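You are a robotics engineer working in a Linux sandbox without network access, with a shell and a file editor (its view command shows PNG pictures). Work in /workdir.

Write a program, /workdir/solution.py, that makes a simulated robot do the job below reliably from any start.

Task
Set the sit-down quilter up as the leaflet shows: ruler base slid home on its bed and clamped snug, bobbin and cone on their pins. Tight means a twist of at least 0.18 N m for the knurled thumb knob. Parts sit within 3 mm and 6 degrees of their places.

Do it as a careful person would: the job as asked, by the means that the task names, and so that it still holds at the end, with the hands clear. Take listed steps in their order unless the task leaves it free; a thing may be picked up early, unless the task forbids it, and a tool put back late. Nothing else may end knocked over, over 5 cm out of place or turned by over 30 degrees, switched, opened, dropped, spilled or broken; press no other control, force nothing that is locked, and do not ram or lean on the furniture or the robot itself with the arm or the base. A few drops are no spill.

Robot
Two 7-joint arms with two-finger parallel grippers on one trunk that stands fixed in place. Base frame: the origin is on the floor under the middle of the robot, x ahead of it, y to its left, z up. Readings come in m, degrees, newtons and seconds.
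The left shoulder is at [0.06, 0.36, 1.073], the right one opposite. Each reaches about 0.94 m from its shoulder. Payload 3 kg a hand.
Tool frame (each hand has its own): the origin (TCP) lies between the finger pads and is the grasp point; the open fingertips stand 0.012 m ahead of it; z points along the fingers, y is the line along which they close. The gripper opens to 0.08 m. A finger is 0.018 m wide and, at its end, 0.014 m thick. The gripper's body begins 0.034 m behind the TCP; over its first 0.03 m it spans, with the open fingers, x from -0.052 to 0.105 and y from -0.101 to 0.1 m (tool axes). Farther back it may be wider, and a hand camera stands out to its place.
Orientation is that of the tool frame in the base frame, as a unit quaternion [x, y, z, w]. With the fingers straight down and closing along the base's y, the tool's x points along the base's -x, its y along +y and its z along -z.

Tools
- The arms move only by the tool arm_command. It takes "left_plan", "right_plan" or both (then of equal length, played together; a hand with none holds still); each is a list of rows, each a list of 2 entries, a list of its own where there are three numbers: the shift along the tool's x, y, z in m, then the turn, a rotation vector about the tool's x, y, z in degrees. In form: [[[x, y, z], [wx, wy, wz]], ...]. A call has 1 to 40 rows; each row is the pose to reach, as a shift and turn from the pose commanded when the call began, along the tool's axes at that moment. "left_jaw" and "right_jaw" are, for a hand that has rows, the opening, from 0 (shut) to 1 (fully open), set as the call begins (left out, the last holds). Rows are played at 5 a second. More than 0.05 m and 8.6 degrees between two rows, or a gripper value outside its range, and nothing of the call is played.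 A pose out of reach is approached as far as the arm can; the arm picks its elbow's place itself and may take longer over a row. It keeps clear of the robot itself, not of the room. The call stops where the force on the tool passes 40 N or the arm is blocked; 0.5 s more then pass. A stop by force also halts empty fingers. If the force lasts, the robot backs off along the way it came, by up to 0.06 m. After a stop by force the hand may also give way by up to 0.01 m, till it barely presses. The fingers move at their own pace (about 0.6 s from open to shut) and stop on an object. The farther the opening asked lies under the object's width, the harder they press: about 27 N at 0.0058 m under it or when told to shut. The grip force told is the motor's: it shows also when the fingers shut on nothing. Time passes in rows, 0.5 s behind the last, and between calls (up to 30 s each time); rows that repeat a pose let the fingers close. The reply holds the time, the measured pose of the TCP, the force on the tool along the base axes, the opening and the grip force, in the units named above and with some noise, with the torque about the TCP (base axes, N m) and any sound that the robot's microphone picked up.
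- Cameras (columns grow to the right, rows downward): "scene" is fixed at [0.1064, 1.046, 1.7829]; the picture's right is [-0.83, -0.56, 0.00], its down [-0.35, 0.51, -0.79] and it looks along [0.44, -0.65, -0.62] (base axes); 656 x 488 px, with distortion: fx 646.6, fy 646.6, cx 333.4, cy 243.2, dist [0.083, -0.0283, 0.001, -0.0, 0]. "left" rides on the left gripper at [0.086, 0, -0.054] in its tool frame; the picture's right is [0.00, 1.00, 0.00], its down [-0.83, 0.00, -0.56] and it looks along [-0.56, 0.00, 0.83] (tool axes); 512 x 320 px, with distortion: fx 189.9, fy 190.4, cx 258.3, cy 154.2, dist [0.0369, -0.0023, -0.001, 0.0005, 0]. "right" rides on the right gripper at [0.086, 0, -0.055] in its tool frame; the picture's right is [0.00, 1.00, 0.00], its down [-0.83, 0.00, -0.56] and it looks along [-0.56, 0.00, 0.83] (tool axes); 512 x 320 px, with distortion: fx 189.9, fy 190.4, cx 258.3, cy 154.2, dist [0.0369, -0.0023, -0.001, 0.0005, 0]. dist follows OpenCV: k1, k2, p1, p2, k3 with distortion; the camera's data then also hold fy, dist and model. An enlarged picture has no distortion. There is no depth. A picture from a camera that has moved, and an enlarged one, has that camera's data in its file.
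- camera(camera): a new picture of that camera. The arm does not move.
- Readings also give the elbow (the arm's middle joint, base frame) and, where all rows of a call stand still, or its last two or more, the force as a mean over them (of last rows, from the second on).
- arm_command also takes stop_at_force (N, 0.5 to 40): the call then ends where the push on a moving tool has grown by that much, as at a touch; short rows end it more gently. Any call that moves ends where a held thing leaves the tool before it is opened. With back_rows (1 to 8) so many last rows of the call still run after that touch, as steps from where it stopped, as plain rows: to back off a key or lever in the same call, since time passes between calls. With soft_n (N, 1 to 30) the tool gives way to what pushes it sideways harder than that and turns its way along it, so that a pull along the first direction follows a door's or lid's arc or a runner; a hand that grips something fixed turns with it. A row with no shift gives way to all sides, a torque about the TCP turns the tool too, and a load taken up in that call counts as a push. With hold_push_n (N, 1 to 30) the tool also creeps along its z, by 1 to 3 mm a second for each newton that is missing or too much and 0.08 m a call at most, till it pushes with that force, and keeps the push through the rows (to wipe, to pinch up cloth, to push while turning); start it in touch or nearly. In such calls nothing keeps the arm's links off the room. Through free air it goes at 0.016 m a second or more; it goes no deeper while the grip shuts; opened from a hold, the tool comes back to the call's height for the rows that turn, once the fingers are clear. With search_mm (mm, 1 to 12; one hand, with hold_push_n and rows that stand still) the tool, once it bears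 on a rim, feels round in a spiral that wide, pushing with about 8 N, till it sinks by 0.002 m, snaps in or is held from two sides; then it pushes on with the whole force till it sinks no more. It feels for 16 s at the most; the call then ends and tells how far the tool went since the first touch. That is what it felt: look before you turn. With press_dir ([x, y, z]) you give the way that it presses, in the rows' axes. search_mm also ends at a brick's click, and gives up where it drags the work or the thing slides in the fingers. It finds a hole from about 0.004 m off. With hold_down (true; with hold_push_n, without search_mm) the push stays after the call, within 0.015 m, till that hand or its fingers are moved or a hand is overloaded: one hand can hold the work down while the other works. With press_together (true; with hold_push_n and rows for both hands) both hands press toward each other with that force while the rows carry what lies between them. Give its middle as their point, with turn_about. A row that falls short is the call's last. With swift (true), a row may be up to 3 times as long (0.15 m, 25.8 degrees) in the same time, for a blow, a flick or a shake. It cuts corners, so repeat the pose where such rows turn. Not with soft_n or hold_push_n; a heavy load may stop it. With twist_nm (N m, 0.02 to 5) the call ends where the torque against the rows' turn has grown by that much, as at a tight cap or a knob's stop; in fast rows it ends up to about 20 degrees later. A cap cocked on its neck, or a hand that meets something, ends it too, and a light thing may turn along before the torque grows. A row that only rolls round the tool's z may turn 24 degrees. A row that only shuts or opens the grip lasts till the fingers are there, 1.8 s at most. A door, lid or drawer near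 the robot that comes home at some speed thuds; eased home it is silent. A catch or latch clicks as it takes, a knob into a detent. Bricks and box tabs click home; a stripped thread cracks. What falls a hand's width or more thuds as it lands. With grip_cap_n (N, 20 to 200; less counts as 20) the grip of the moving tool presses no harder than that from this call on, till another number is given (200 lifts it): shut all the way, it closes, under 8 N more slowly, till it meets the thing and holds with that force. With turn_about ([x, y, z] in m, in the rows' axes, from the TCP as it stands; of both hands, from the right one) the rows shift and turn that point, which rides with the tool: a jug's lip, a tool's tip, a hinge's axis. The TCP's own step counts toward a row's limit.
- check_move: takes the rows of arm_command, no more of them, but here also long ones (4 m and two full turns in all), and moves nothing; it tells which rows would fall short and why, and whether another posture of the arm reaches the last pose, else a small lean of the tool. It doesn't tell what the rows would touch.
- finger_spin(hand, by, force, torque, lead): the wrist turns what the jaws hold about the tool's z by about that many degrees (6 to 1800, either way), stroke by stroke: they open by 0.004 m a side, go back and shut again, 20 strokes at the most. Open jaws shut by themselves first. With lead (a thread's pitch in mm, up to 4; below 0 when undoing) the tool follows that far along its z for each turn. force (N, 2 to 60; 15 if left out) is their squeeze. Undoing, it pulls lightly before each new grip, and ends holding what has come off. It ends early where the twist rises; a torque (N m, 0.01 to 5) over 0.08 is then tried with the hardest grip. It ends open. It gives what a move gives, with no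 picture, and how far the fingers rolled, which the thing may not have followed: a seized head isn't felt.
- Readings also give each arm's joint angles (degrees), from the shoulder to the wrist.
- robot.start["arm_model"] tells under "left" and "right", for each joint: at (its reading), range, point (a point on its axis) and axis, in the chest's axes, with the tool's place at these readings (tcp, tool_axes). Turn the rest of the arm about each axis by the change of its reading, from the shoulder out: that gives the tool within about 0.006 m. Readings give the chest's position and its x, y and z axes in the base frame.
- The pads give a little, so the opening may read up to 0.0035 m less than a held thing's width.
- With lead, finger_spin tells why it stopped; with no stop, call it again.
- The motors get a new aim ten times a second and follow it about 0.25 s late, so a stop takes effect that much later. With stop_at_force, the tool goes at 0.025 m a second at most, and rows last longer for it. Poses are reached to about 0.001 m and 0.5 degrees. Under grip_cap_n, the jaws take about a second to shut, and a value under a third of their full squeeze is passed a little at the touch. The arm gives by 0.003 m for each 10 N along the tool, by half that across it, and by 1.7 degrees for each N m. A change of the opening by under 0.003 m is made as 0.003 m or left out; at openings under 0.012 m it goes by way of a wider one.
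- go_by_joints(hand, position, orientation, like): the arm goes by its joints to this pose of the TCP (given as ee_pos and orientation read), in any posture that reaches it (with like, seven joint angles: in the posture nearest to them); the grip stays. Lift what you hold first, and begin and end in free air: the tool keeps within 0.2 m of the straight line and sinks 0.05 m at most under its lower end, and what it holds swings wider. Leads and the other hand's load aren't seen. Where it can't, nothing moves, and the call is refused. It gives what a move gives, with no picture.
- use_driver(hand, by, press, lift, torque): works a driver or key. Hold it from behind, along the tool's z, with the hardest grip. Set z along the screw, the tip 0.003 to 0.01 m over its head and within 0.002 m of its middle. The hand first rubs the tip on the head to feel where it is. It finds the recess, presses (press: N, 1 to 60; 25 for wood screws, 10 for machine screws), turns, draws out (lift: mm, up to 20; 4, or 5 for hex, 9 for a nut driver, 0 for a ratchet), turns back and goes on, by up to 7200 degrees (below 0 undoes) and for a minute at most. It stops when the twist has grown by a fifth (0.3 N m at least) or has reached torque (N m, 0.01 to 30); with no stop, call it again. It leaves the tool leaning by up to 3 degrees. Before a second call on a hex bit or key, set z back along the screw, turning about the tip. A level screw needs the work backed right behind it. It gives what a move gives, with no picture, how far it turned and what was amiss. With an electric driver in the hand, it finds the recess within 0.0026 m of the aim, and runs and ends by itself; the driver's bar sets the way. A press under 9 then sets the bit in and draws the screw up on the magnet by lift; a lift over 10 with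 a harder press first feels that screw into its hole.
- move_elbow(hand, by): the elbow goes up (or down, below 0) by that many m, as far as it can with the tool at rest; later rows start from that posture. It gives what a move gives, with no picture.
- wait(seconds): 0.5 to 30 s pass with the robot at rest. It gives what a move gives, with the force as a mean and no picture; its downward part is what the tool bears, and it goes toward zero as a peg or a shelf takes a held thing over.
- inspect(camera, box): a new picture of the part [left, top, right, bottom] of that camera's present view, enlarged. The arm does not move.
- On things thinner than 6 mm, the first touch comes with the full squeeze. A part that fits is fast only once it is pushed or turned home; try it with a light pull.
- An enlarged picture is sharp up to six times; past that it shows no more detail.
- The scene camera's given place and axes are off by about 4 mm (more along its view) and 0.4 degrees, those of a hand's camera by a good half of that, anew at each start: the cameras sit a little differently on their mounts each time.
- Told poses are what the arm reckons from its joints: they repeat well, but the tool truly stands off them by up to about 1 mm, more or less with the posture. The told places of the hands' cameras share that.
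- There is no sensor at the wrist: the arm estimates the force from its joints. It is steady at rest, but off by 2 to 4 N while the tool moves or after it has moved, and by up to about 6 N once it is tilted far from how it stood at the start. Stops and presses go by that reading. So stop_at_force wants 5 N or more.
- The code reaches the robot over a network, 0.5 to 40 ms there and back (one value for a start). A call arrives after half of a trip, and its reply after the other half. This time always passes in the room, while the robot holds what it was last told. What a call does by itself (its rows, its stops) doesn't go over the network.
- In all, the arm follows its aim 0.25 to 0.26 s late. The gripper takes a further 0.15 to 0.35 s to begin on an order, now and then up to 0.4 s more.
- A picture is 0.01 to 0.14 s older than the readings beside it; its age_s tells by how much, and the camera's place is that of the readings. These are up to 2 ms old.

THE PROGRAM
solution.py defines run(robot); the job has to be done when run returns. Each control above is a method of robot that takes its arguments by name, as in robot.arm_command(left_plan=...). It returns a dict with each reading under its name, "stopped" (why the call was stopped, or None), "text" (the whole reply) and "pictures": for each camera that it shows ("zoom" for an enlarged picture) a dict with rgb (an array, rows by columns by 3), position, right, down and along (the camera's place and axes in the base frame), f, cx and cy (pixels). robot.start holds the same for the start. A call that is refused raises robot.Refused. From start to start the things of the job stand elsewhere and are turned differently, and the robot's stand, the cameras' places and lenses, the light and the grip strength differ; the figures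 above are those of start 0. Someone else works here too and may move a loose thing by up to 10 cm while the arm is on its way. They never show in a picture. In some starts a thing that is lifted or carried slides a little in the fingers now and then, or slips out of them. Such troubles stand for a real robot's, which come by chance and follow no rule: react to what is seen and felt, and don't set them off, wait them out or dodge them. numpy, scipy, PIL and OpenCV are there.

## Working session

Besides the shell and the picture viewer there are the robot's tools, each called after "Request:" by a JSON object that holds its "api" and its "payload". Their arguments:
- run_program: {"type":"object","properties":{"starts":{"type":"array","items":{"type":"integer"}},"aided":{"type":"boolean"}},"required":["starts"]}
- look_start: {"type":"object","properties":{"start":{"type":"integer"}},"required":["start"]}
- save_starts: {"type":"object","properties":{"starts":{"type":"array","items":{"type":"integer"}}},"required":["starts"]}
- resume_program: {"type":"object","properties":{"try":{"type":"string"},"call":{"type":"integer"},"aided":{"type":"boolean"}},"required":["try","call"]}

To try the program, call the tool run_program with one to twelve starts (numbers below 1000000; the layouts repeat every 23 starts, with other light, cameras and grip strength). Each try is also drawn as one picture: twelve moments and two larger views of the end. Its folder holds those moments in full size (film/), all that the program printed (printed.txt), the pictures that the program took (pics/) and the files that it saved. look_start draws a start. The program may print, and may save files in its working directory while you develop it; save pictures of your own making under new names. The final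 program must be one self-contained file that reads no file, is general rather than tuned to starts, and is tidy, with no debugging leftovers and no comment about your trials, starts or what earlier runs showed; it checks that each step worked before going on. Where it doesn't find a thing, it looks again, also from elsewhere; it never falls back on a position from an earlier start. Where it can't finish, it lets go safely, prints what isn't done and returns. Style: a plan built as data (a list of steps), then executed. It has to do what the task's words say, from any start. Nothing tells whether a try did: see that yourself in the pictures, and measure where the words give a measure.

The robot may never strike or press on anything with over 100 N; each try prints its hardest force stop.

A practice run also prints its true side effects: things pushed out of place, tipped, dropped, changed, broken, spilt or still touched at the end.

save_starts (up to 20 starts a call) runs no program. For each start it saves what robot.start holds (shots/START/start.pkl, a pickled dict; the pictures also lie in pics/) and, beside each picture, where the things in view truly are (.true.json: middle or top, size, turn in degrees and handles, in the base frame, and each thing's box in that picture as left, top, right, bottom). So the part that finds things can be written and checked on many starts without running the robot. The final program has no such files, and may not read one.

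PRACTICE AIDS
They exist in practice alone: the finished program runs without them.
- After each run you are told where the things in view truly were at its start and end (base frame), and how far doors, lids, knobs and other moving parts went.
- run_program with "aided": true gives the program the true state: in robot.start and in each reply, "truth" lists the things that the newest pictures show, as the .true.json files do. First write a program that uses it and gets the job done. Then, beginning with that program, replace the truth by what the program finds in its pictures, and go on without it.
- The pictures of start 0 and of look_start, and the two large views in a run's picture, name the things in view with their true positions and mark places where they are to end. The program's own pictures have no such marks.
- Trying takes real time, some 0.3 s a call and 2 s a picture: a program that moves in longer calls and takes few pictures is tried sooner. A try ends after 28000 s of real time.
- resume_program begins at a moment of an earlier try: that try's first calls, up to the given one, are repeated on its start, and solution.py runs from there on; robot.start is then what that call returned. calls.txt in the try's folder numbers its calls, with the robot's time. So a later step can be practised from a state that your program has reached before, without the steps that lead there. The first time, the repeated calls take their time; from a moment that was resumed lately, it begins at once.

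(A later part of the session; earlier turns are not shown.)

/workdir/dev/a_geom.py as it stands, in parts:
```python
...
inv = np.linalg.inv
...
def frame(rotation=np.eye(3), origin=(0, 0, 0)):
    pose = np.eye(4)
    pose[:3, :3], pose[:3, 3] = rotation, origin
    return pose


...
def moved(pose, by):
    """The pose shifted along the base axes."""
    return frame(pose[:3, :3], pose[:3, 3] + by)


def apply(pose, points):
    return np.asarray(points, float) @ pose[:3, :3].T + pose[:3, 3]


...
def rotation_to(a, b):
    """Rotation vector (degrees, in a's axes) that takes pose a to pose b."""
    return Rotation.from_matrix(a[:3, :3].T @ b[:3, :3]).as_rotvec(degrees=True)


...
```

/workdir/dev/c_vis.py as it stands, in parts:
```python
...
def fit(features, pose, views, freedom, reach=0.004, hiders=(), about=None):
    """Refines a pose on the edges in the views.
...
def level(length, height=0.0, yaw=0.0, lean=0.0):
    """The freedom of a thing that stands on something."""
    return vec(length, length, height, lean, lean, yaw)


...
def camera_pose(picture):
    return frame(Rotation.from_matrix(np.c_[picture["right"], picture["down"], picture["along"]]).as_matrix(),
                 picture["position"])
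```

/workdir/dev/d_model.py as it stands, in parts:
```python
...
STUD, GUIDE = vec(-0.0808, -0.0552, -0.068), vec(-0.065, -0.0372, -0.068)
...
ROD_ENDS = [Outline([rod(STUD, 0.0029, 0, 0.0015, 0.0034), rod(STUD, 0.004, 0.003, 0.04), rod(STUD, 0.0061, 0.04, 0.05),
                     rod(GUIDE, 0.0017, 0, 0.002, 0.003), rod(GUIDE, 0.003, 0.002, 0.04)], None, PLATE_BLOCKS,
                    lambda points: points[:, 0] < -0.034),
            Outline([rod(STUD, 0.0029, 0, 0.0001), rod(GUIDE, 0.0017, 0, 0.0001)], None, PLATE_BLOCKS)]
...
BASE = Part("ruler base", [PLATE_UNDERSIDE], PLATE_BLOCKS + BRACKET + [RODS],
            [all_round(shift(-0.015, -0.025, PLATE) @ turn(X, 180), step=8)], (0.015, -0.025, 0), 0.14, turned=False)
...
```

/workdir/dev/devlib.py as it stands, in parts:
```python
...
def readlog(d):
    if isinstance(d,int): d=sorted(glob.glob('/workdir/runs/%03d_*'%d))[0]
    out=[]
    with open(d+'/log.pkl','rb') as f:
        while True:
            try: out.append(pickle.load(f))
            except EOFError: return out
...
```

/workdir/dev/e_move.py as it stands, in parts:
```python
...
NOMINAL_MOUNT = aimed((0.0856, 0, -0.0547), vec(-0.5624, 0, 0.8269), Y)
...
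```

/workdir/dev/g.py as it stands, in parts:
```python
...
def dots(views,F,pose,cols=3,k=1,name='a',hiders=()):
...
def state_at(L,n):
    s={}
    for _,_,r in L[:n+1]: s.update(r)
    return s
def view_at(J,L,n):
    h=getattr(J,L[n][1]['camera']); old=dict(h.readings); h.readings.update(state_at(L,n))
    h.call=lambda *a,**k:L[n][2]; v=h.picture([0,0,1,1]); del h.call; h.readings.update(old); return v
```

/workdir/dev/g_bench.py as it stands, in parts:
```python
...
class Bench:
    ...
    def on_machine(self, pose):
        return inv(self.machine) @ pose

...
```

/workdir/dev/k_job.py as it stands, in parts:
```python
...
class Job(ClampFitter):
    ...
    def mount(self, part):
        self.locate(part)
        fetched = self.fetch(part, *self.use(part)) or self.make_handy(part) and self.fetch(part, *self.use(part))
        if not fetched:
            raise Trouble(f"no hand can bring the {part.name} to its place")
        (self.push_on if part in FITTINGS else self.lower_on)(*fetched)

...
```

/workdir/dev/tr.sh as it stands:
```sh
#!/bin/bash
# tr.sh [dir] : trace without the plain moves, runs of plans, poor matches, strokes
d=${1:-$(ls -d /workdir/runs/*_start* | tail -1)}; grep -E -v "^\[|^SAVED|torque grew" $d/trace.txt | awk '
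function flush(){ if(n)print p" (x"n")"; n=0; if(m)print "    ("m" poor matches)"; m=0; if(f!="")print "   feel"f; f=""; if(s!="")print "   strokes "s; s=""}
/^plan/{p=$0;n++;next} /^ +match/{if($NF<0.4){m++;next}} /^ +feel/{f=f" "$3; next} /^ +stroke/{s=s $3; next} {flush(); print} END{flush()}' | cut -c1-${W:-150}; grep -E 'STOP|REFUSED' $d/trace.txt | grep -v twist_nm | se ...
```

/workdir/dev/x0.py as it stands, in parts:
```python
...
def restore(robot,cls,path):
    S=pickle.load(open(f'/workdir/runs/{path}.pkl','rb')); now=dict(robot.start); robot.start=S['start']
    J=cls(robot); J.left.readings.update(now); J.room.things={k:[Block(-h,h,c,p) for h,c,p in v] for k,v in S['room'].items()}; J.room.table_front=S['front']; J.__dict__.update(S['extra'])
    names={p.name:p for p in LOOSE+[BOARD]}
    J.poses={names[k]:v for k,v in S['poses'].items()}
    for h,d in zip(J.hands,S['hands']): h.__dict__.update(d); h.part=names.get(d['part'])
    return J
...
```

View /workdir/runs/046_start0/film.png

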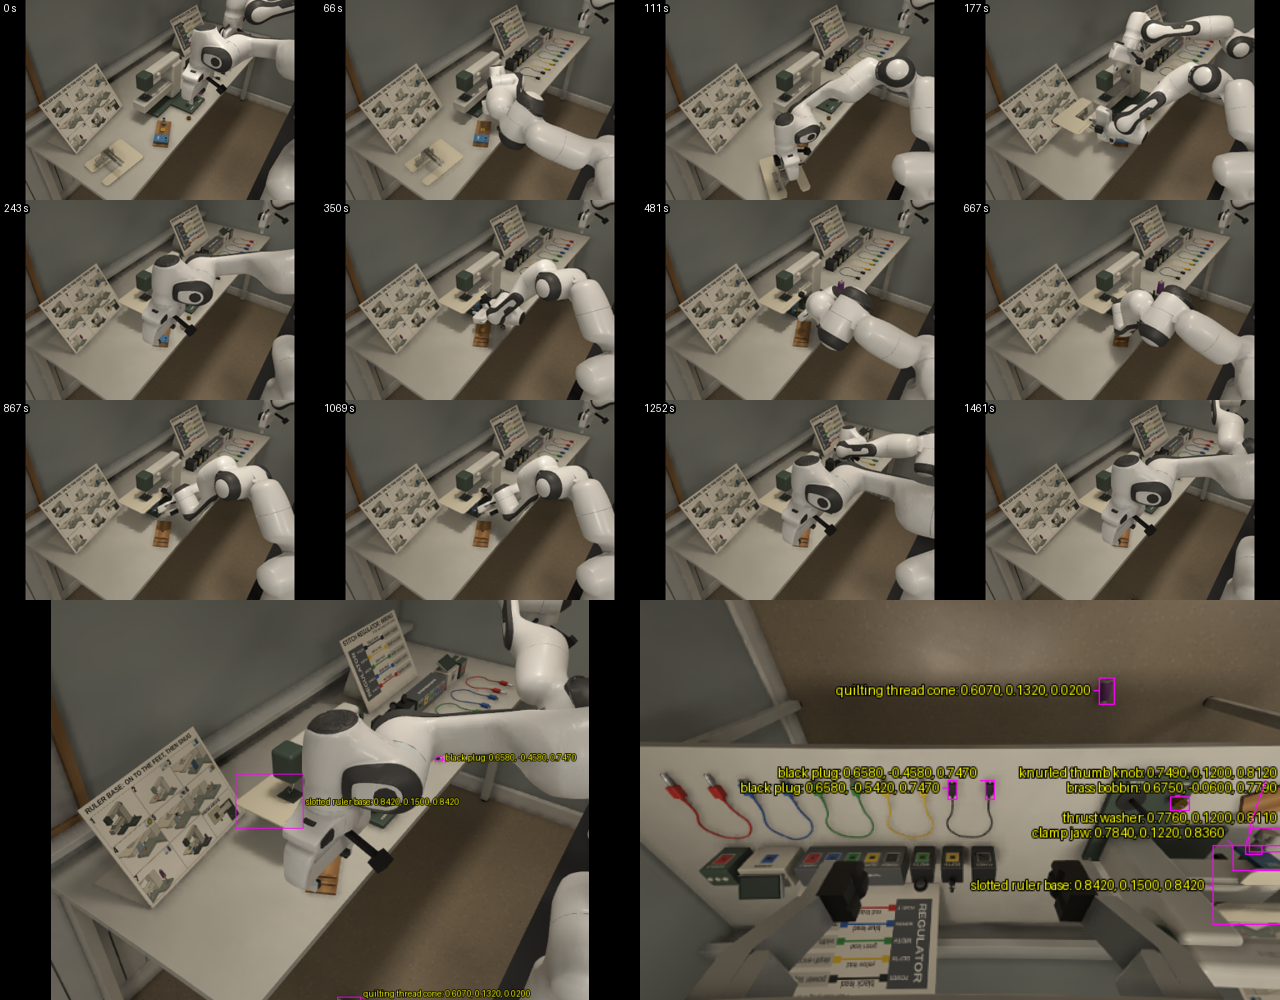

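```bash
cd /workdir/dev && W=130 ./tr.sh ../runs/046_start10 | grep -v -E "match |  hold|poor" | awk '/STEP clear/{p=1} p' | head -120
```

```text
STEP clear the way
plan cone right 1.06 6 [[0.25, 0.07, -0.97], [0.25, 0.07, -0.97]] (x2)
park cone [-0.1  -0.49  0.  ] 1.06
plan cone right 1.06 6 [[0.25, 0.07, -0.97], [0.25, 0.07, -0.97]] (x1)
  close cone 0.87 0.88 [-0.0002 -0.0004 -0.    ]
  close cone 0.86 0.88 [-0.0001 -0.0001 -0.0001]
       ['stopped (right hand): the held thing left the tool; the commanded pose is now the measured one']
TROUBLE the right arm was stopped on its way (stopped (right hand): the held thing left the tool; the commanded pose is now the me
plan knob left 1.48 1 [[0.66, 0.66, -0.34], [-0.28, -0.19, -0.94]] (x7)
park knob [-0.22 -0.14  0.  ] 1.48
plan knob left 1.48 1 [[0.66, 0.66, -0.34], [-0.28, -0.19, -0.94]] (x1)
  close knob 0.66 0.87 [ 0.0011 -0.0023  0.    ]
  close knob 0.62 0.87 [-0.0002 -0.0001  0.    ]
       ['stopped (left hand): the held thing left the tool; the commanded pose is now the measured one']
TROUBLE the left arm was stopped on its way (stopped (left hand): the held thing left the tool; the commanded pose is now the meas
plan cone right 0.37 6 [[0.0, 0.0, -1.0], [0.0, 0.0, -1.0]] (x1)
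plan knob left 1.46 1 [[0.81, 0.47, -0.34], [-0.28, -0.19, -0.94]] (x10)
park knob [-0.22 -0.14  0.  ] 1.46
plan knob left 1.46 1 [[0.81, 0.47, -0.34], [-0.28, -0.19, -0.94]] (x1)
  close knob 0.53 0.84 [-0.0021 -0.0034 -0.    ]
  close knob 0.43 0.84 [0.0009 0.0005 0.    ]
drag bobbin right 0.49 [-0.   -0.04 -0.  ] [[0.99, -0.1, 0.0], [0.08, 0.74, -0.67]]
  close bobbin 0.72 1.0 [-0.0006 -0.0012  0.    ]
  close bobbin 0.63 1.0 [0.0003 0.0001 0.    ]
       ["stopped in row 8 (right hand): the force on the tool changed by as much as was asked; the commanded pose now lies on the 
drag bobbin right 0.46 [-0.   -0.04 -0.  ] [[0.99, -0.1, 0.0], [0.08, 0.74, -0.67]]
  close bobbin 0.69 1.0 [-0. -0.  0.]
  close bobbin 0.64 1.0 [0. 0. 0.]
       ["stopped in row 7 (right hand): the force on the tool changed by as much as was asked; the commanded pose now lies on the 
drag bobbin right 0.61 [-0.   -0.04 -0.  ] [[0.98, -0.17, 0.12], [0.21, 0.72, -0.66]]
  close bobbin 0.98 1.0 [ 0.0003 -0.0005  0.    ]
  close bobbin 0.75 1.0 [ 0.     -0.0001  0.0001]
       ["stopped in row 8 (right hand): the force on the tool changed by as much as was asked; the commanded pose now lies on the 
plan clamp jaw left 2.54 2 [[0.0, -0.0, -1.0], [0.0, 0.0, -1.0]] (x3)
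park clamp jaw [-0.12  0.06  0.02] 2.54
plan clamp jaw left 0.94 1 [[0.0, -0.0, -1.0], [0.0, 0.0, -1.0]] (x5)
park clamp jaw [-0.22 -0.04  0.  ] 0.94
plan clamp jaw left 0.94 1 [[0.0, -0.0, -1.0], [0.0, 0.0, -1.0]] (x1)
  close clamp jaw 0.63 0.99 [ 0.0017  0.0003 -0.    ]
  close clamp jaw 0.59 0.97 [-0.0001 -0.     -0.0001]
plan washer left 1.06 6 [[0.45, -0.12, -0.88], [0.88, 0.12, -0.45]] (x1)
STEP put the ruler base on the bed
plan ruler base left 0.24 1 [[-0.0, -0.0, -1.0], [0.0, 0.0, -1.0]] (x1)
  close ruler base 0.91 0.71 [-0.0003  0.0008 -0.    ]
  close ruler base 0.9 0.73 [-0.0001  0.     -0.    ]
       ['stopped in row 8 (left hand): the held thing left the tool; the commanded pose is now the measured one']
TROUBLE the left hand did not get through (stopped in row 8 (left hand): the held thing left the tool; the commanded pose is now t
plan ruler base left 0.24 1 [[-0.0, -0.0, -1.0], [0.0, 0.0, -1.0]] (x1)
  close ruler base 0.89 0.7 [ 0.0011 -0.0017  0.    ]
  close ruler base 0.89 0.72 [-0.0001 -0.      0.0001]
  needle 1.0 [-0.8298  1.076  -0.    ]
  plate 0.91 [-1.5411 -2.9304 -0.1734] [-0.0431  0.095   0.6716] [ -1.1566 150.8855 142.4664]
STEP slide the ruler base home
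       ["stopped in row 8 (left hand): the force on the tool changed by as much as was asked; the commanded pose now lies on the r
  plate 0.95 [-0.6705 -0.2635 -0.    ] [ 0.     -0.      0.0811] [ -0.6705 -34.8635 140.    ]
STEP put the clamp jaw on its rods
plan clamp jaw left 0.57 1 [[-0.17, 0.0, -0.98], [0.98, -0.01, -0.17]] (x1)
  close clamp jaw 0.61 0.97 [-0.0004 -0.0001 -0.    ]
  close clamp jaw 0.38 0.13 [-0.  0. -0.]
plan clamp jaw left 0.74 1 [[-0.17, 0.0, -0.98], [0.98, -0.01, -0.17]] (x1)
  close clamp jaw 0.54 0.98 [-0.0002 -0.0011 -0.    ]
  close clamp jaw 0.55 0.97 [ 0.0001 -0.     -0.    ]
  sight 2 0.76 [ 0.4  0.3 -0.5] [-0.    0.    0.04]
   feel 0.2 -0.1 0.3 0.4 0.8 1.3 1.4 1.2 1.0 0.0 -0.3 0.3 0.2 0.1 0.9 0.7 0.9 1.1 0.3
  confirm clamp jaw 0.99 0.95 [ 0.5 -0.5 -0.3] [-0.2 -2.  -0.1]
STEP put the washer on the stud
plan washer left 1.02 6 [[0.47, 0.0, -0.88], [0.88, 0.12, -0.45]] (x1)
  close washer 0.91 0.98 [ 0.0024 -0.0026  0.    ]
  close washer 0.86 0.96 [-0.0001 -0.      0.0001]
  sight 2 0.57 [ 2.2 -3.8  0.7] [-0.   -0.    0.01]
   feel 4.7 2.6 3.9 8.4
  sight 2 0.52 [ 0.5 -0.2  0.2] [-0.    0.    0.02]
   feel 4.1 3.7 5.0
  sight 2 0.7 [0.2 0.3 1. ] [-0.   -0.   -0.05]
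   feel 3.9 1.9 3.3 9.4 10.7
  sight 2 0.64 [-0.8 -0.1  0.8] [-0.   -0.   -0.01]
   feel 2.5 4.3 4.6 4.4
  sight 2 0.7 [ 0.4  0.1 -0.4] [-0.    0.   -0.01]
   feel -0.5 0.3 0.4 0.6 0.3 1.1 1.3 1.7
  confirm washer 1.0 0.97 [-2.7 -0.9 -0.7] [ 1.3 -2.1  0. ]
STEP put the knob on the stud
plan knob left 0.71 1 [[0.56, 0.39, -0.73], [0.68, -0.0, -0.73]] (x1)
  close knob 0.74 0.74 [-0.0019 -0.0012  0.    ]
  close knob 0.75 0.7 [-0.0002 -0.0001  0.    ]
       ['stopped (left hand): the held thing left the tool; the commanded pose is now the measured one']
TROUBLE the left arm was stopped on its way (stopped (left hand): the held thing left the tool; the commanded pose is now the meas
plan knob left 1.36 1 [[0.91, 0.24, -0.34], [-0.28, -0.19, -0.94]] (x6)
park knob [-0.23 -0.15  0.  ] 1.36
plan knob left 1.36 1 [[0.91, 0.24, -0.34], [-0.28, -0.19, -0.94]] (x1)
  close knob 0.9 0.95 [ 0.     -0.0006  0.    ]
  close knob 0.81 0.9 [ 0.0001 -0.      0.    ]
plan knob left 0.72 1 [[0.56, 0.39, -0.73], [0.68, -0.0, -0.73]] (x1)
  close knob 0.71 0.76 [-0.0037 -0.0001  0.    ]
  close knob 0.61 0.73 [ 0.0002  0.0001 -0.    ]
  sight 2 0.41 [-1.1  0.6  0.8] [ 0.   -0.    0.01]
   feel 4.6 4.3 5.3
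  sight 2 0.39 [0.  0.2 0.5] [ 0. -0. -0.]
   feel 3.8 4.5 3.7
  sight 2 0.33 [-0.1 -0.1  0.2] [-0.   -0.    0.01]
   feel 4.4 4.1 4.5
  sight 2 0.37 [-0.1 -0.1  0.1] [ 0. -0. -0.]
   feel 3.4 3.6 1.3 5.0 9.6
  sight 2 0.38 [-0.2  0.1  0.2] [ 0.   -0.    0.01]
   feel 4.4 3.9 3.5 7.9
TROUBLE the knob does not go on to the stud
plan knob left 0.86 1 [[0.56, 0.39, -0.73], [0.68, -0.0, -0.73]] (x1)
  close knob 0.81 0.75 [-0.0016 -0.0018  0.    ]
  close knob 0.78 0.71 [-0.      0.0002  0.    ]
  sight 2 0.39 [-0.2 -0.2 -0.1] [-0.   -0.    0.02]
   feel 4.5 2.8 4.2 5.3
  sight 2 0.39 [ 0.2  0.1 -0. ] [-0.    0.    0.01]
   feel 4.8 3.2 4.1 -1.0 0.9 2.4 2.2 1.6 2.0 2.0
  confirm knob 0.22 0.38 [ 0.2 -0.3 -0.1] [ 0.6  0.4 -0. ]
  confirm knob 0.22 0.41 [0.6 0.2 0.3] [-0.3 -0.5 -0. ]
TROUBLE the knob is not seen in its place
plan knob left 2.1 1 [[0.66, 0.66, -0.34], [-0.12, -0.32, -0.94]] (x6)
park knob [-0.22 -0.14  0.  ] 2.1
plan knob left 2.04 5 [[0.94, 0.0, -0.34], [-0.28, 0.2, -0.94]] (x10)
park knob [-0.22 -0.08  0.  ] 2.04
plan knob left 2.11 6 [[0.91, 0.24, -0.34], [-0.34, 0.0, -0.94]] (x6)
```

```bash
cd /workdir/dev && W=130 ./tr.sh ../runs/046_start2 | grep -E "STEP|TROUBLE|heard|left the|park|drag|strokes|  jaw"
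```

```text
STEP find the machine and its parts
STEP clear the way
park knob [-0.16 -0.49  0.  ] 2.0
park bobbin [-0.06 -0.47  0.  ] 2.09
park bobbin [-0.06 -0.53  0.  ] 1.99
park clamp jaw [-0.16 -0.04  0.02] 2.34
STEP put the ruler base on the bed
STEP slide the ruler base home
STEP put the clamp jaw on its rods
STEP put the washer on the stud
STEP put the knob on the stud
STEP tighten the knob
   strokes 000000010000000000010000000001010000000000012345
STEP set the clamp jaw straight
  jaw 0.98 [-0.3994 -3.6825 -0.782 ] [ 1.0026  1.7107 -5.5949]
   strokes 12345
  jaw 0.99 [ 0.2279 -1.9285 -0.6991] [ 0.2135  1.477  -1.8233]
STEP put the bobbin on its pin
STEP put the cone on its pin
STEP take the hands clear
```

```bash
cd /workdir/dev && awk '/STEP put the washer/{p=1} /STEP put the knob/{p=0} p' ../runs/046_start10/trace.txt | grep -v "^ *\['" | cut -c1-150 | head -60; cat pic.py; W=130 ./tr.sh ../runs/046_start10 | grep -v -E "match |  hold|poor" | awk '/STEP clear/{p=1} p' | sed -n '121,175p'
```

```text
STEP put the washer on the stud
SAVED step5 at call 374
plan washer left 1.02 6 [[0.47, 0.0, -0.88], [0.88, 0.12, -0.45]]
[375] go_ l0 t606 [0.6228,0.0715,0.8627] F[4.6,-0.6,-0.1] M[-0.12,0.16,0.1] g0.0637/0.0 q[22,32,13,127,-143,68,-19]  
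[376] go_ l0 t608 [0.6434,0.1448,0.9948] F[1.9,-0.8,0.4] M[-0.11,-0.02,0.28] g0.0637/0.1 q[8,16,26,126,-108,64,-21]  
[377] go_ l0 t609 [0.6104,0.1772,1.0957] F[0.5,-1.0,-0.8] M[-0.03,-0.13,0.09] g0.0637/0.0 q[-5,0,36,125,-73,61,-22]  
[378] go_ l0 t611 [0.5616,0.155,1.1556] F[1.2,-0.5,-0.9] M[0.05,0.33,0.28] g0.0637/0.1 q[-22,-15,52,124,-39,58,-23]  
[379] go_ l0 t612 [0.5314,0.0976,1.1621] F[-0.3,0.0,-0.6] M[-0.2,-0.07,0.09] g0.0637/0.1 q[-39,-30,67,123,-4,55,-25]  
[380] go_ l0 t614 [0.5413,0.0459,1.1024] F[0.6,-0.6,-0.1] M[-0.06,0.22,0.28] g0.0637/0.0 q[-54,-45,80,122,30,50,-26]  
[381] go_ l0 t615 [0.5888,0.0486,0.9847] F[1.4,-0.4,0.7] M[-0.07,0.11,0.21] g0.0637/0.1 q[-70,-60,95,121,66,46,-28]  
[382] go_ l0 t617 [0.6381,0.1476,0.833] F[2.3,-2.1,-0.3] M[-0.03,0.21,0.15] g0.0637/0.0 q[-85,-77,108,120,103,43,-32]  
[383] arm l3 t618 [0.638,0.1476,0.833] F[2.28,-1.81,-0.5] M[-0.03,0.19,0.14] g0.0327/0.0 q[-85,-77,108,120,103,43,-32] {'left_jaw': 0.41} 
  close washer 0.91 0.98 [ 0.0024 -0.0026  0.    ]
[385] arm l4 t620 [0.6588,0.1444,0.7993] F[2.1,-2.62,-0.23] M[0.16,0.21,0.04] g0.0327/0.1 q[-90,-80,111,114,105,42,-31]  
  close washer 0.86 0.96 [-0.0001 -0.      0.0001]
[387] arm l6 t622 [0.6732,0.1448,0.7721] F[1.02,-0.82,-0.26] M[0.03,0.3,0.04] g0.0327/0.0 q[-93,-83,113,110,107,40,-31] {'stop_at_force': 12} 
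[388] arm l6 t624 [0.6732,0.1448,0.7721] F[1.09,-0.65,-0.36] M[0.03,0.27,0.05] g0.0209/23.1 q[-93,-83,113,110,107,40,-31] {'left_jaw': 0.0} 
[389] arm l8 t626 [0.6617,0.1445,0.8085] F[1.15,-1.41,-0.93] M[0.06,0.19,-0.09] g0.0209/23.0 q[-90,-80,110,114,104,42,-31]  
  hold washer 0.25 [-0. -0. -0.] [ 0. -0. -0.] 1.00 [-0.8 -0.  -0.5] [ 0.1 -0.7 -0. ]
[391] go_ l0 t628 [0.6614,0.1442,0.8639] F[2.2,-2.1,-2.2] M[0.02,0.08,0.07] g0.0209/23.3 q[-86,-82,102,117,101,50,-28]  
[392] go_ l0 t629 [0.6522,0.1339,0.8633] F[2.5,0.7,-2.1] M[-0.33,0.24,0.02] g0.0209/23.5 q[-91,-66,110,115,79,42,-7]  
[393] go_ l0 t630 [0.6432,0.123,0.8631] F[1.2,-0.2,-0.5] M[0.08,0.22,0.12] g0.0209/23.3 q[-91,-65,109,113,73,49,10]  
[394] go_ l0 t631 [0.6336,0.1121,0.8633] F[2.2,-0.7,-1.4] M[0.02,0.35,0.03] g0.0209/22.8 q[-91,-68,105,111,76,60,22]  
[395] go_ l0 t632 [0.6243,0.1005,0.8636] F[0.8,-1.4,-1.4] M[0.06,0.38,-0.05] g0.0209/22.9 q[-91,-66,106,111,77,63,35]  
[396] go_ l0 t633 [0.6155,0.0899,0.8639] F[1.9,-0.6,0.4] M[-0.09,0.29,-0.01] g0.0209/22.7 q[-89,-68,103,113,85,68,45]  
[397] go_ l0 t634 [0.6061,0.0784,0.8636] F[2.1,-0.6,-0.9] M[-0.05,0.23,-0.21] g0.0209/22.9 q[-87,-70,102,116,93,70,54]  
[398] go_ l0 t635 [0.5974,0.0677,0.8635] F[2.1,-0.3,-0.2] M[0.03,0.42,-0.14] g0.0209/22.7 q[-82,-74,100,120,104,70,65]  
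[399] go_ l0 t636 [0.5948,0.0607,0.8639] F[2.0,-0.5,-0.5] M[-0.13,0.4,-0.14] g0.0209/23.5 q[-80,-70,103,123,110,61,73]  
[400] go_ l0 t637 [0.6091,0.0622,0.8635] F[1.1,-2.6,0.7] M[-0.01,0.16,-0.06] g0.0209/23.7 q[-82,-64,109,122,116,47,77]  
[401] go_ l0 t638 [0.6234,0.0635,0.8634] F[3.1,-3.0,0.6] M[0.02,0.36,-0.06] g0.0209/23.3 q[-82,-64,112,120,126,36,82]  
[402] go_ l0 t639 [0.6372,0.0653,0.8633] F[1.3,-1.4,0.5] M[-0.05,0.28,0.05] g0.0209/22.8 q[-83,-69,114,116,136,26,88]  
[403] go_ l0 t640 [0.6514,0.0669,0.8635] F[1.3,-0.4,0.4] M[-0.15,0.17,-0.01] g0.0209/23.6 q[-85,-73,116,108,144,10,93]  
[404] go_ l0 t641 [0.666,0.0694,0.8631] F[2.7,-1.8,0.1] M[0.01,0.31,0.43] g0.0209/22.5 q[-90,-78,119,96,146,-6,100]  
[405] go_ l0 t642 [0.6662,0.0691,0.8129] F[2.5,-2.2,0.5] M[-0.13,0.25,0.29] g0.0202/23.4 q[-91,-86,120,92,149,-6,103]  
[406] arm l3 t644 [0.6662,0.069,0.8131] F[2.51,-2.3,0.43] M[-0.12,0.24,0.31] g0.0202/23.2 q[-91,-86,120,92,149,-6,103]  
  hold washer 0.96 [-0.  0. -0.] [-0. -0.  0.] 0.96 [-0.1  0.1  0. ] [-0.2 -0.3  0.1]
[408] arm l5 t645 [0.6536,0.1157,0.8334] F[2.86,-2.16,-0.19] M[0.03,0.08,0.31] g0.0202/23.1 q[-86,-86,116,104,152,2,102]  
[410] arm l5 t647 [0.6657,0.0696,0.8136] F[1.65,-2.38,1.7] M[0.09,0.38,0.34] g0.0202/23.1 q[-91,-86,120,92,149,-6,103]  
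[411] arm l5 t648 [0.6532,0.0191,0.8075] F[2.03,-0.67,-0.05] M[-0.15,0.14,0.09] g0.0202/23.0 q[-94,-84,125,84,146,-15,103]  
[413] arm l5 t650 [0.6662,0.0692,0.8132] F[2.37,-1.78,0.09] M[-0.23,0.04,0.16] g0.0202/22.9 q[-91,-86,120,92,148,-6,104]  
  sight 2 0.57 [ 2.2 -3.8  0.7] [-0.   -0.    0.01]
  hold washer 0.99 [-0.  0. -0.] [-0. -0.  0.] 0.99 [-0.3  0.1  0.2] [-0.1 -0.4  0.1]
[415] arm l4 t652 [0.6789,0.065,0.8143] F[0.92,-1.5,0.84] M[-0.24,0.4,0.05] g0.0202/23.0 q[-93,-86,120,89,148,-8,104]  
[416] arm l6 t653 [0.6817,0.0651,0.8143] F[1.06,-1.02,0.77] M[0.02,0.1,0.2] g0.0202/23.0 q[-94,-86,121,88,147,-8,104] {'stop_at_force': 8} 
[417] arm l4 t655 [0.6841,0.0649,0.8143] F[1.79,-0.32,0.94] M[-0.11,0.2,0.21] g0.0202/22.8 q[-94,-86,121,88,147,-8,104] {'stop_at_force': 8} 
[418] arm l4 t656 [0.6853,0.0651,0.8144] F[-0.16,-1.11,0.91] M[-0.14,0.21,0.18] g0.0202/23.3 q[-95,-86,121,88,147,-8,104] {'stop_at_force': 8} 
[419] arm l5 t657 [0.6868,0.0648,0.8136] F[-3.63,-1.4,0.0] M[-0.15,0.34,0.18] g0.0202/23.5 q[-95,-86,121,87,147,-8,104] {'stop_at_force': 8} 
   feel 1.5 4.7 [-3.6 -1.4  0. ]
[420] arm l10 t660 [0.687,0.0651,0.815] F[-1.3,0.04,0.19] M[-0.1,0.31,0.11] g0.0202/22.9 q[-95,-86,120,87,146,-8,105]  
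[421] arm l4 t661 [0.6883,0.0651,0.8141] F[-1.53,-0.69,-0.54] M[-0.08,0.32,0.19] g0.0202/23.2 q[-95,-86,121,87,146,-8,105] {'stop_at_force': 8} 
   feel 3.2 2.6 [-1.5 -0.7 -0.5]
[422] arm l4 t663 [0.6899,0.0652,0.8142] F[-2.83,0.04,0.26] M[0.05,0.33,-0.01] g0.0202/23.1 q[-95,-86,121,87,146,-8,105] {'stop_at_force': 8} 
   feel 4.9 3.9 [-2.8  0.   0.3]
[423] arm l10 t665 [0.6902,0.065,0.8149] F[-2.01,-0.79,0.14] M[-0.09,0.15,0.35] g0.0202/23.0 q[-96,-86,121,87,145,-8,105]  
[424] arm l4 t666 [0.6904,0.065,0.815] F[-7.32,-0.94,0.11] M[-0.1,0.18,0.33] g0.0202/22.5 q[-96,-86,121,87,145,-8,105] {'stop_at_force': 8} 
   feel 6.6 8.4 [-7.3 -0.9  0.1]
[425] arm l12 t669 [0.6663,0.0691,0.8133] F[3.02,-0.73,0.97] M[0.0,0.29,0.22] g0.0202/22.6 q[-91,-86,120,93,147,-6,106]  
[426] arm l5 t671 [0.6536,0.1156,0.833] F[3.15,-2.52,-0.14] M[0.13,0.13,0.23] g0.0202/23.1 q[-85,-87,116,105,150,2,105]  
[428] arm l5 t672 [0.6662,0.0697,0.8138] F[2.12,-0.09,0.42] M[-0.1,0.23,0.26] g0.0202/23.5 q[-91,-86,120,93,147,-6,106]  
[429] arm l5 t674 [0.6523,0.0189,0.8073] F[3.25,-0.69,0.73] M[-0.11,0.19,0.18] g0.0202/22.9 q[-93,-84,126,84,144,-15,105]  
import sys,glob,devlib as D,cv2
d=glob.glob('/workdir/runs/'+sys.argv[1]+'*')[0]; L=D.readlog(d); want=[]
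for a in sys.argv[3:]:
    if '-' in a: i,j=map(int,a.split('-')); want+=[k for k in range(i,min(j+1,len(L))) if L[k][0]=='inspect']
    else: want.append(int(a))
z=[L[i][2]['pictures']['zoom']['rgb'] for i in want]; z=[p if p.shape[1]==512 else cv2.resize(p,(512,320),interpolation=cv2.INTER_AREA) for p in z]
print(want); D.show(z,int(sys.argv[2]))
park knob [-0.11  0.2   0.  ] 2.11
plan knob left 2.04 5 [[0.94, 0.0, -0.34], [-0.28, 0.2, -0.94]] (x1)
  close knob 0.84 0.87 [-0.0012  0.0006  0.    ]
  close knob 0.76 0.87 [ 0.0002 -0.      0.    ]
plan knob left 0.82 1 [[0.56, -0.39, -0.73], [0.68, -0.0, -0.73]] (x1)
  close knob 0.86 0.86 [-0.0012 -0.0015  0.    ]
  close knob 0.8 0.83 [0.     0.0001 0.    ]
  sight 2 0.32 [-2.2 -0.4 -0.3] [ 0.  0. -0.]
   feel 4.0 3.3 2.7 6.9 10.8
  sight 2 0.37 [-0.9 -0.6 -0.7] [-0.    0.    0.03]
   feel 3.6 3.5 3.9
  sight 2 0.38 [-0.1  0.2 -0.4] [-0.  0.  0.]
   feel 2.7 3.9 2.2 2.9 5.6 12.4 19.4
TROUBLE the left hand did not get through (out of reach)
Stopped: the left hand did not get through (out of reach). Not done: put the knob on the stud; tighten the knob; set the clamp jaw
[50] go_ r0 t69 [0.6793,-0.3319,0.8678] F[2.4,0.4,0.2]  (right hand): the held thing left the tool; the commanded pose is now the measured one
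[74] go_ l0 t110 [0.6443,0.07,0.8137] F[1.7,-2.1,-0.9]  (left hand): the held thing left the tool; the commanded pose is now the measured one
[131] arm r13 t213 [0.8592,-0.2254,0.7662] F[-0.2,1.1,2.0]  in row 8 (right hand): the force on the tool changed by as much as was asked; the commanded pose now lies on t
[143] arm r13 t232 [0.8581,-0.2295,0.7661] F[-0.4,1.4,2.2]  in row 7 (right hand): the force on the tool changed by as much as was asked; the commanded pose now lies on t
[156] arm r13 t254 [0.8656,-0.2337,0.7676] F[0.8,1.0,3.3]  in row 8 (right hand): the force on the tool changed by as much as was asked; the commanded pose now lies on th
[207] arm l8 t360 [0.6599,0.4342,0.8543] F[0.42,-0.93,-2.74]  in row 8 (left hand): the held thing left the tool; the commanded pose is now the measured one
[294] arm l10 t490 [0.7818,0.2229,0.8859] F[1.2,0.5,-0.3]  in row 8 (left hand): the force on the tool changed by as much as was asked; the commanded pose now lies on the
[521] go_ l0 t802 [0.5729,0.0243,0.7914] F[2.2,-0.8,-1.2]  (left hand): the held thing left the tool; the commanded pose is now the measured one
```

```bash
cd /workdir/dev && grep -n -B9 "  sight" ../runs/046_start10/trace.txt | grep -E "sight|^[0-9]+-\[" | awk '/sight/{print prev, $0} {prev=$1}' | cut -c1-90 | head -8; python3 pic.py 046_start10 3 340-353 409 412 372-374
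```

```text
442-[346] 443:  sight 2 0.76 [ 0.4  0.3 -0.5] [-0.    0.    0.04]
530-[413] 531:  sight 2 0.57 [ 2.2 -3.8  0.7] [-0.   -0.    0.01]
551-[431] 552:  sight 2 0.52 [ 0.5 -0.2  0.2] [-0.    0.    0.02]
570-[448] 571:  sight 2 0.7 [0.2 0.3 1. ] [-0.   -0.   -0.05]
594-[468] 595:  sight 2 0.64 [-0.8 -0.1  0.8] [-0.   -0.   -0.01]
615-[486] 616:  sight 2 0.7 [ 0.4  0.1 -0.4] [-0.    0.   -0.01]
812-[628] 813:  sight 2 0.41 [-1.1  0.6  0.8] [ 0.   -0.    0.01]
833-[647] 834:  sight 2 0.39 [0.  0.2 0.5] [ 0. -0. -0.]
[340, 342, 345, 347, 409, 412, 374]
```

View /workdir/pics/a.png

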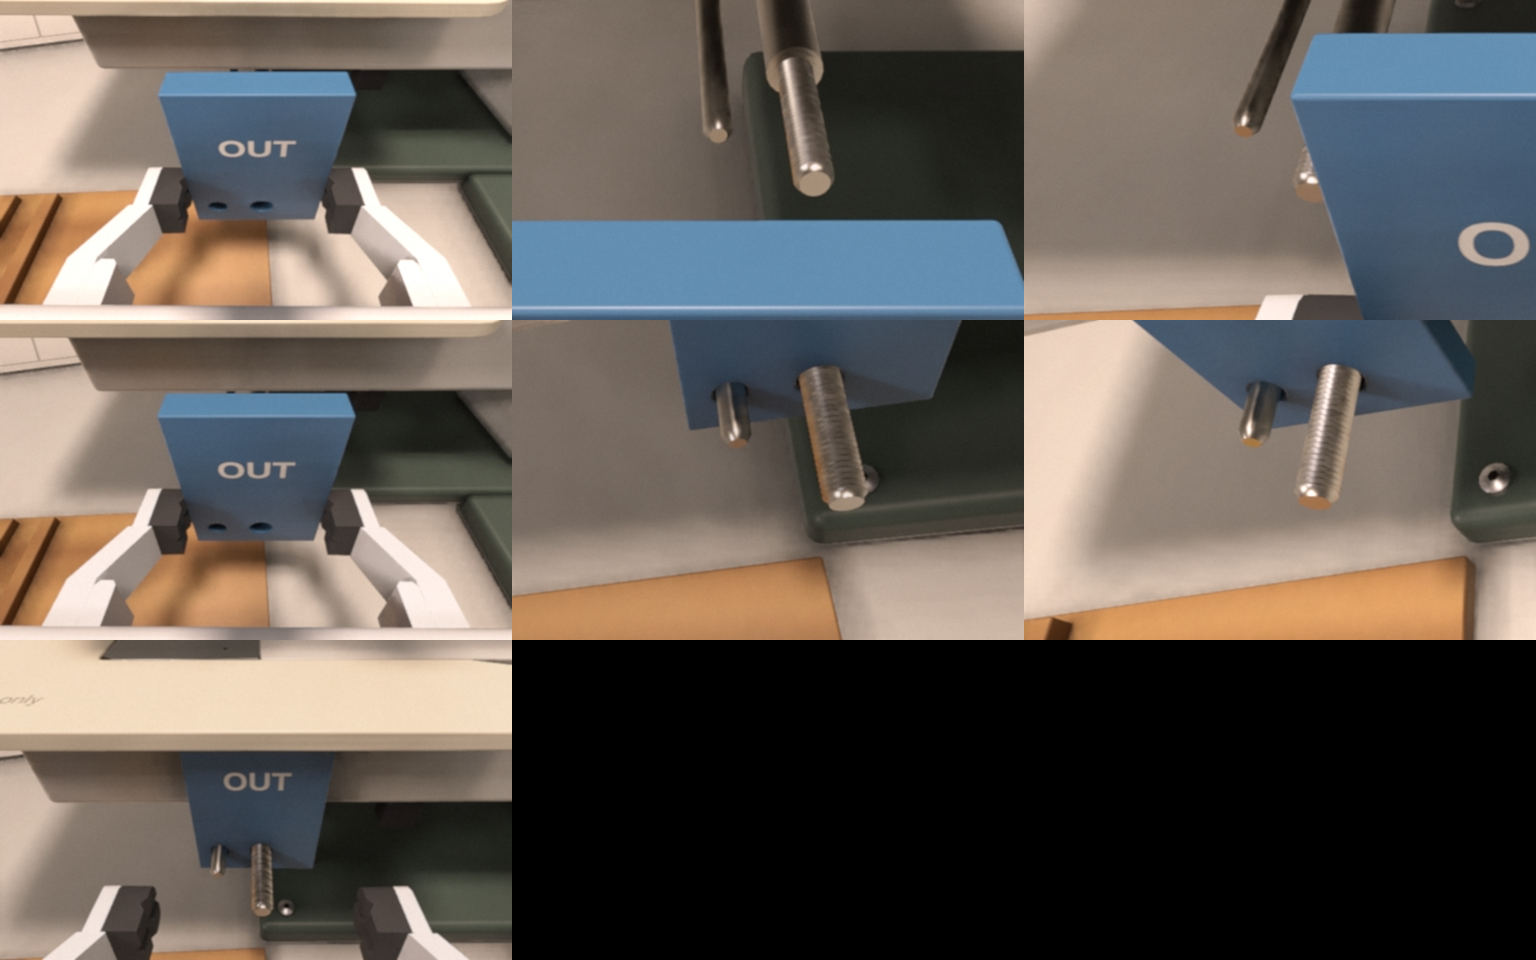

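```bash
cd /workdir/dev && cat g.py | head -60; python3 - <<'E'
from g import *
L=D.readlog('/workdir/runs/046_start10')
st=L[0][2]
def tool(r,s): return frame(Rotation.from_quat(r[s+'_orientation']).as_matrix(), r[s+'_ee_pos'])
b=(camera_pose(st['pictures']['left'])@inv(NOMINAL_MOUNT))[:3,3]-tool(st,'left')[:3,3]; print(b*1000)
last=st
for i,(n,k,r) in enumerate(L[:640]):
    if 'left_ee_pos' in r: last=r
    if n=='inspect' and k['camera']=='left' and i>325:
        T=moved(camera_pose(r['pictures']['zoom'])@inv(NOMINAL_MOUNT),-b); P=tool(last,'left')
        if i<435 or i>615: print(i,np.round((T[:3,3]-P[:3,3])*1000,1),np.round(rotation_to(P,T),2))
E
```

```text
import os,sys,glob,json
exec(''.join(open(f).read() for f in sorted(glob.glob('/workdir/dev/[a-z]_*.py'))))
import devlib as D, lib0
from scipy.optimize import least_squares
G=globals()
DM=shift(0.00063,-0.00029,0.00205)@turn(vec(0.16,0.322,-0.048),1)
def V4(run,i,dm=DM):
    f=glob.glob('/workdir/runs/%03d_start0/pics/%03d_*.png'%(run,i))[0][:-4]
    p=lib0.load(f); return View(p,camera_pose(p)@dm)
def VL(L,i,dm=DM):
    p=L[i][2]['pictures']['zoom']; return View(p,camera_pose(p)@dm)
def tri(obs):
    M=np.zeros((3,3)); b=np.zeros(3)
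    for v,u in obs:
        d=unit(v.rays(u)); Q=np.eye(3)-np.outer(d,d); M+=Q; b+=Q@v.eye
    return np.linalg.solve(M,b)
def wire(view,solids,pose,im=None,k=1,col=(255,0,0)):
    im=cv2.resize(view.rgb.astype(np.uint8),None,fx=k,fy=k,interpolation=cv2.INTER_CUBIC) if im is None else im
    for s in solids:
        u=np.clip((view.project(apply(pose,s))+.5)*k-.5,-3000,3000)
        for ring in u: cv2.polylines(im,[np.round(ring*8).astype(np.int32)],True,col,1,cv2.LINE_AA,3)
        if len(s[0])<=8:
            for a,b in zip(*u): cv2.line(im,tuple(np.round(a*8).astype(int)),tuple(np.round(b*8).astype(int)),col,1,cv2.LINE_AA,3)
    return im
from scipy.spatial import cKDTree
def bundle(make,p0,views,reaches=(8,5,3,2.5,2.5),fixed=(),sig=3):
    names=[k for k in p0 if k not in fixed]; p=dict(p0)
    for reach in reaches:
        obs=[]
        F,pose=make(p)
        for vi,v in enumerate(views):
            for fi,f in enumerate(F):
                pts,n=visible_edges(f,pose,v,4,())
                if len(pts)<3: continue
                u=v.project(apply(pose,pts)); e,c=find_edges(v,f.tint,u,n,reach); obs.append((vi,fi,u,n,e,c))
        def off(q):
            F,pose=make(q); out=[]
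            for vi,fi,u,n,e,c in obs:
                pts,m=F[fi].edges(pose,views[vi],1); w=views[vi].project(apply(pose,pts))
                j=cKDTree(np.c_[w,m*10]).query(np.c_[u,n*10])[1]; out.append(np.sum((w[j]-u)*m[j],1))
            return np.concatenate(out)
        o0=off(p); J=np.array([np.clip((off({**p,k:p[k]+0.1})-o0)/0.1,-15,15) for k in names]).T
        e=np.concatenate([o[4] for o in obs]); c=np.concatenate([o[5] for o in obs]); d=np.zeros(len(names))
        for tol in (1,.5,.3,.25,.25):
            w=c/(1+((e-J@d)/(tol*reach))**2)**2/reach**2
            H=J.T*w@J+np.eye(len(names))/sig**2
            d=np.linalg.solve(H,J.T@(w*e)-np.array([p[k]-p0[k] for k in names])/sig**2)
        for k,x in zip(names,d): p[k]+=x
    print('share',np.mean(c*(abs(e-J@d)<1.3)).round(2),' '.join(f'{k}={p[k]:.2f}±{s:.2f}' for k,s in zip(names,np.sqrt(np.diag(inv(H))))))
    return p
def along_x(s): return s[...,[2,0,1]]
def along_y(s): return s[...,[1,2,0]]
def mm(*a): return np.array(a,float)/1000
def dots(views,F,pose,cols=3,k=1,name='a',hiders=()):
    ims=[]
    for v in views:
        im=cv2.resize(v.rgb.astype(np.uint8),None,fx=k,fy=k,interpolation=cv2.INTER_CUBIC)
        for f in F:
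            p,n=visible_edges(f,pose,v,5/k,hiders)
            for u in (v.project(apply(pose,p))+.5)*k-.5: cv2.circle(im,tuple(np.round(u*8).astype(int)),6,(255,0,0),-1,cv2.LINE_AA,3)
[-0.2667  0.2338  0.0522]
329 [-0.   0.  -0.3] [ 0.03 -0.04  0.03]
340 [ 0.  -0.4  0.2] [ 0.01  0.02 -0.05]
342 [-0.2 -0.3 -0.1] [-0.03 -0.02 -0.05]
345 [-0.1 -0.1 -0. ] [-0.02  0.14 -0.01]
347 [ 0.1 -0.1 -0.1] [ 0.04  0.15 -0.11]
374 [ 0.2 -0.2 -0.1] [0.02 0.03 0.01]
384 [-0.2 -0.1  0. ] [ 0.12  0.03 -0.02]
386 [-0.5  0.  -0.3] [ 0.1   0.01 -0.02]
390 [-0.1 -0.  -0.2] [ 0.13  0.03 -0.01]
407 [ 0.1 -0.1 -0.1] [-0.15  0.08 -0.01]
409 [-0.  -0.2 -0.4] [-0.05  0.08  0.03]
412 [ 0.1 -0.2 -0.2] [ 0.03  0.09 -0.07]
414 [ 0.1 -0.  -0. ] [-0.13  0.08 -0.04]
427 [ 0.2 -0.1 -0. ] [-0.01  0.03 -0.07]
430 [-0.1 -0.1 -0.2] [ 0.    0.06 -0.05]
432 [ 0.3  0.  -0. ] [ 0.01  0.05 -0.04]
616 [ 0.1 -0.  -0.2] [-0.12  0.1  -0.01]
622 [ 0.1 -0.1 -0.3] [-0.1  -0.02 -0.01]
624 [ 0.1 -0.1 -0.4] [-0.1  -0.   -0.03]
627 [ 0.1 -0.3  0. ] [-0.1  -0.02  0.01]
629 [ 0.1 -0.2 -0.2] [-0.1  -0.02 -0.  ]
```

```bash
cd /workdir/dev && sed -n 60,100p g.py
```

```text
            for u in (v.project(apply(pose,p))+.5)*k-.5: cv2.circle(im,tuple(np.round(u*8).astype(int)),6,(255,0,0),-1,cv2.LINE_AA,3)
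        ims.append(im)
    D.show(ims,cols,name)
import pickle,types
def fake(s):
    S=pickle.load(open('/workdir/dev/survey.pkl','rb'))[s]
    rb=types.SimpleNamespace(start=pickle.load(open(f'/workdir/shots/{s}/start.pkl','rb')))
    room=Room(); rd=dict(rb.start); L=Hand(rb,'left',room,rd); R=Hand(rb,'right',room,rd); L.other=R; R.other=L
    M=on_plane(*S['M'][:2,3],TABLE,yaw_of(S['M']))
    room.things['table']=[b.at(M) for b in (TABLE_TOP,TABLE_FRAME,*REGULATOR)]
    room.things['machine']=[b.at(M) for b in MACHINE_BLOCKS+PINS]
    return S,M,room,L,R
exec(open('/workdir/dev/x0.py').read())
def revive(path,cls=None):
    d=glob.glob('/workdir/runs/'+path.split('/')[0]+'_*')[0]; L=D.readlog(d)
    S=pickle.load(open(d+'/'+path.split('/')[1]+'.pkl','rb'))
    return L,lambda n:restore(types.SimpleNamespace(start=state_at(L,n)),cls or Job,d.split('/')[-1]+'/'+path.split('/')[1])
def state_at(L,n):
    s={}
    for _,_,r in L[:n+1]: s.update(r)
    return s
def view_at(J,L,n):
    h=getattr(J,L[n][1]['camera']); old=dict(h.readings); h.readings.update(state_at(L,n))
    h.call=lambda *a,**k:L[n][2]; v=h.picture([0,0,1,1]); del h.call; h.readings.update(old); return v
```

```bash
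cd /workdir/dev && cat > t60.py <<'E'
from g import *
np.set_printoptions(precision=2,suppress=True)
L=D.readlog('/workdir/runs/046_start10')
J=restore(types.SimpleNamespace(start=state_at(L,374)),Job,'046_start10/step5')
B=J.poses[BASE]; print(J.on_machine(B)[:3,3]*1000, (J.left.mount@inv(NOMINAL_MOUNT))[:3,3]*1000, rotation_to(NOMINAL_MOUNT,J.left.mount))
vs=[view_at(J,L,n) for n in (409,412)]
pts=apply(B,[STUD,GUIDE])
s,sh=fit(ROD_ENDS,B,vs,level(0.003,0.001,0.3),0.004,(),frame(B[:3,:3],pts[0])); print(sh,(apply(s,STUD)-pts[0])*1000)
v2=[view_at(J,L,n) for n in (624,627)]
s2,sh=fit(ROD_ENDS,s,v2,level(0.003,0.001,0.3),0.004,(),frame(B[:3,:3],pts[0])); print(sh,(apply(s2,STUD)-pts[0])*1000)
dots(vs,ROD_ENDS,s,2,1.4,'a'); dots(v2,ROD_ENDS,s2,2,1.4,'b')
import cv2
cv2.imwrite('/workdir/pics/a.png',np.vstack([cv2.imread('/workdir/pics/a.png'),cv2.imread('/workdir/pics/b.png')]))
E
python3 t60.py
```

```text
[ -0.26 -34.48 139.49] [ 3.57 -0.24 -3.32] [ 0.   -0.05 -0.12]
0.38975665 [ 2.48 -3.79  1.  ]
0.28751644 [ 2.55 -3.9   1.12]
```

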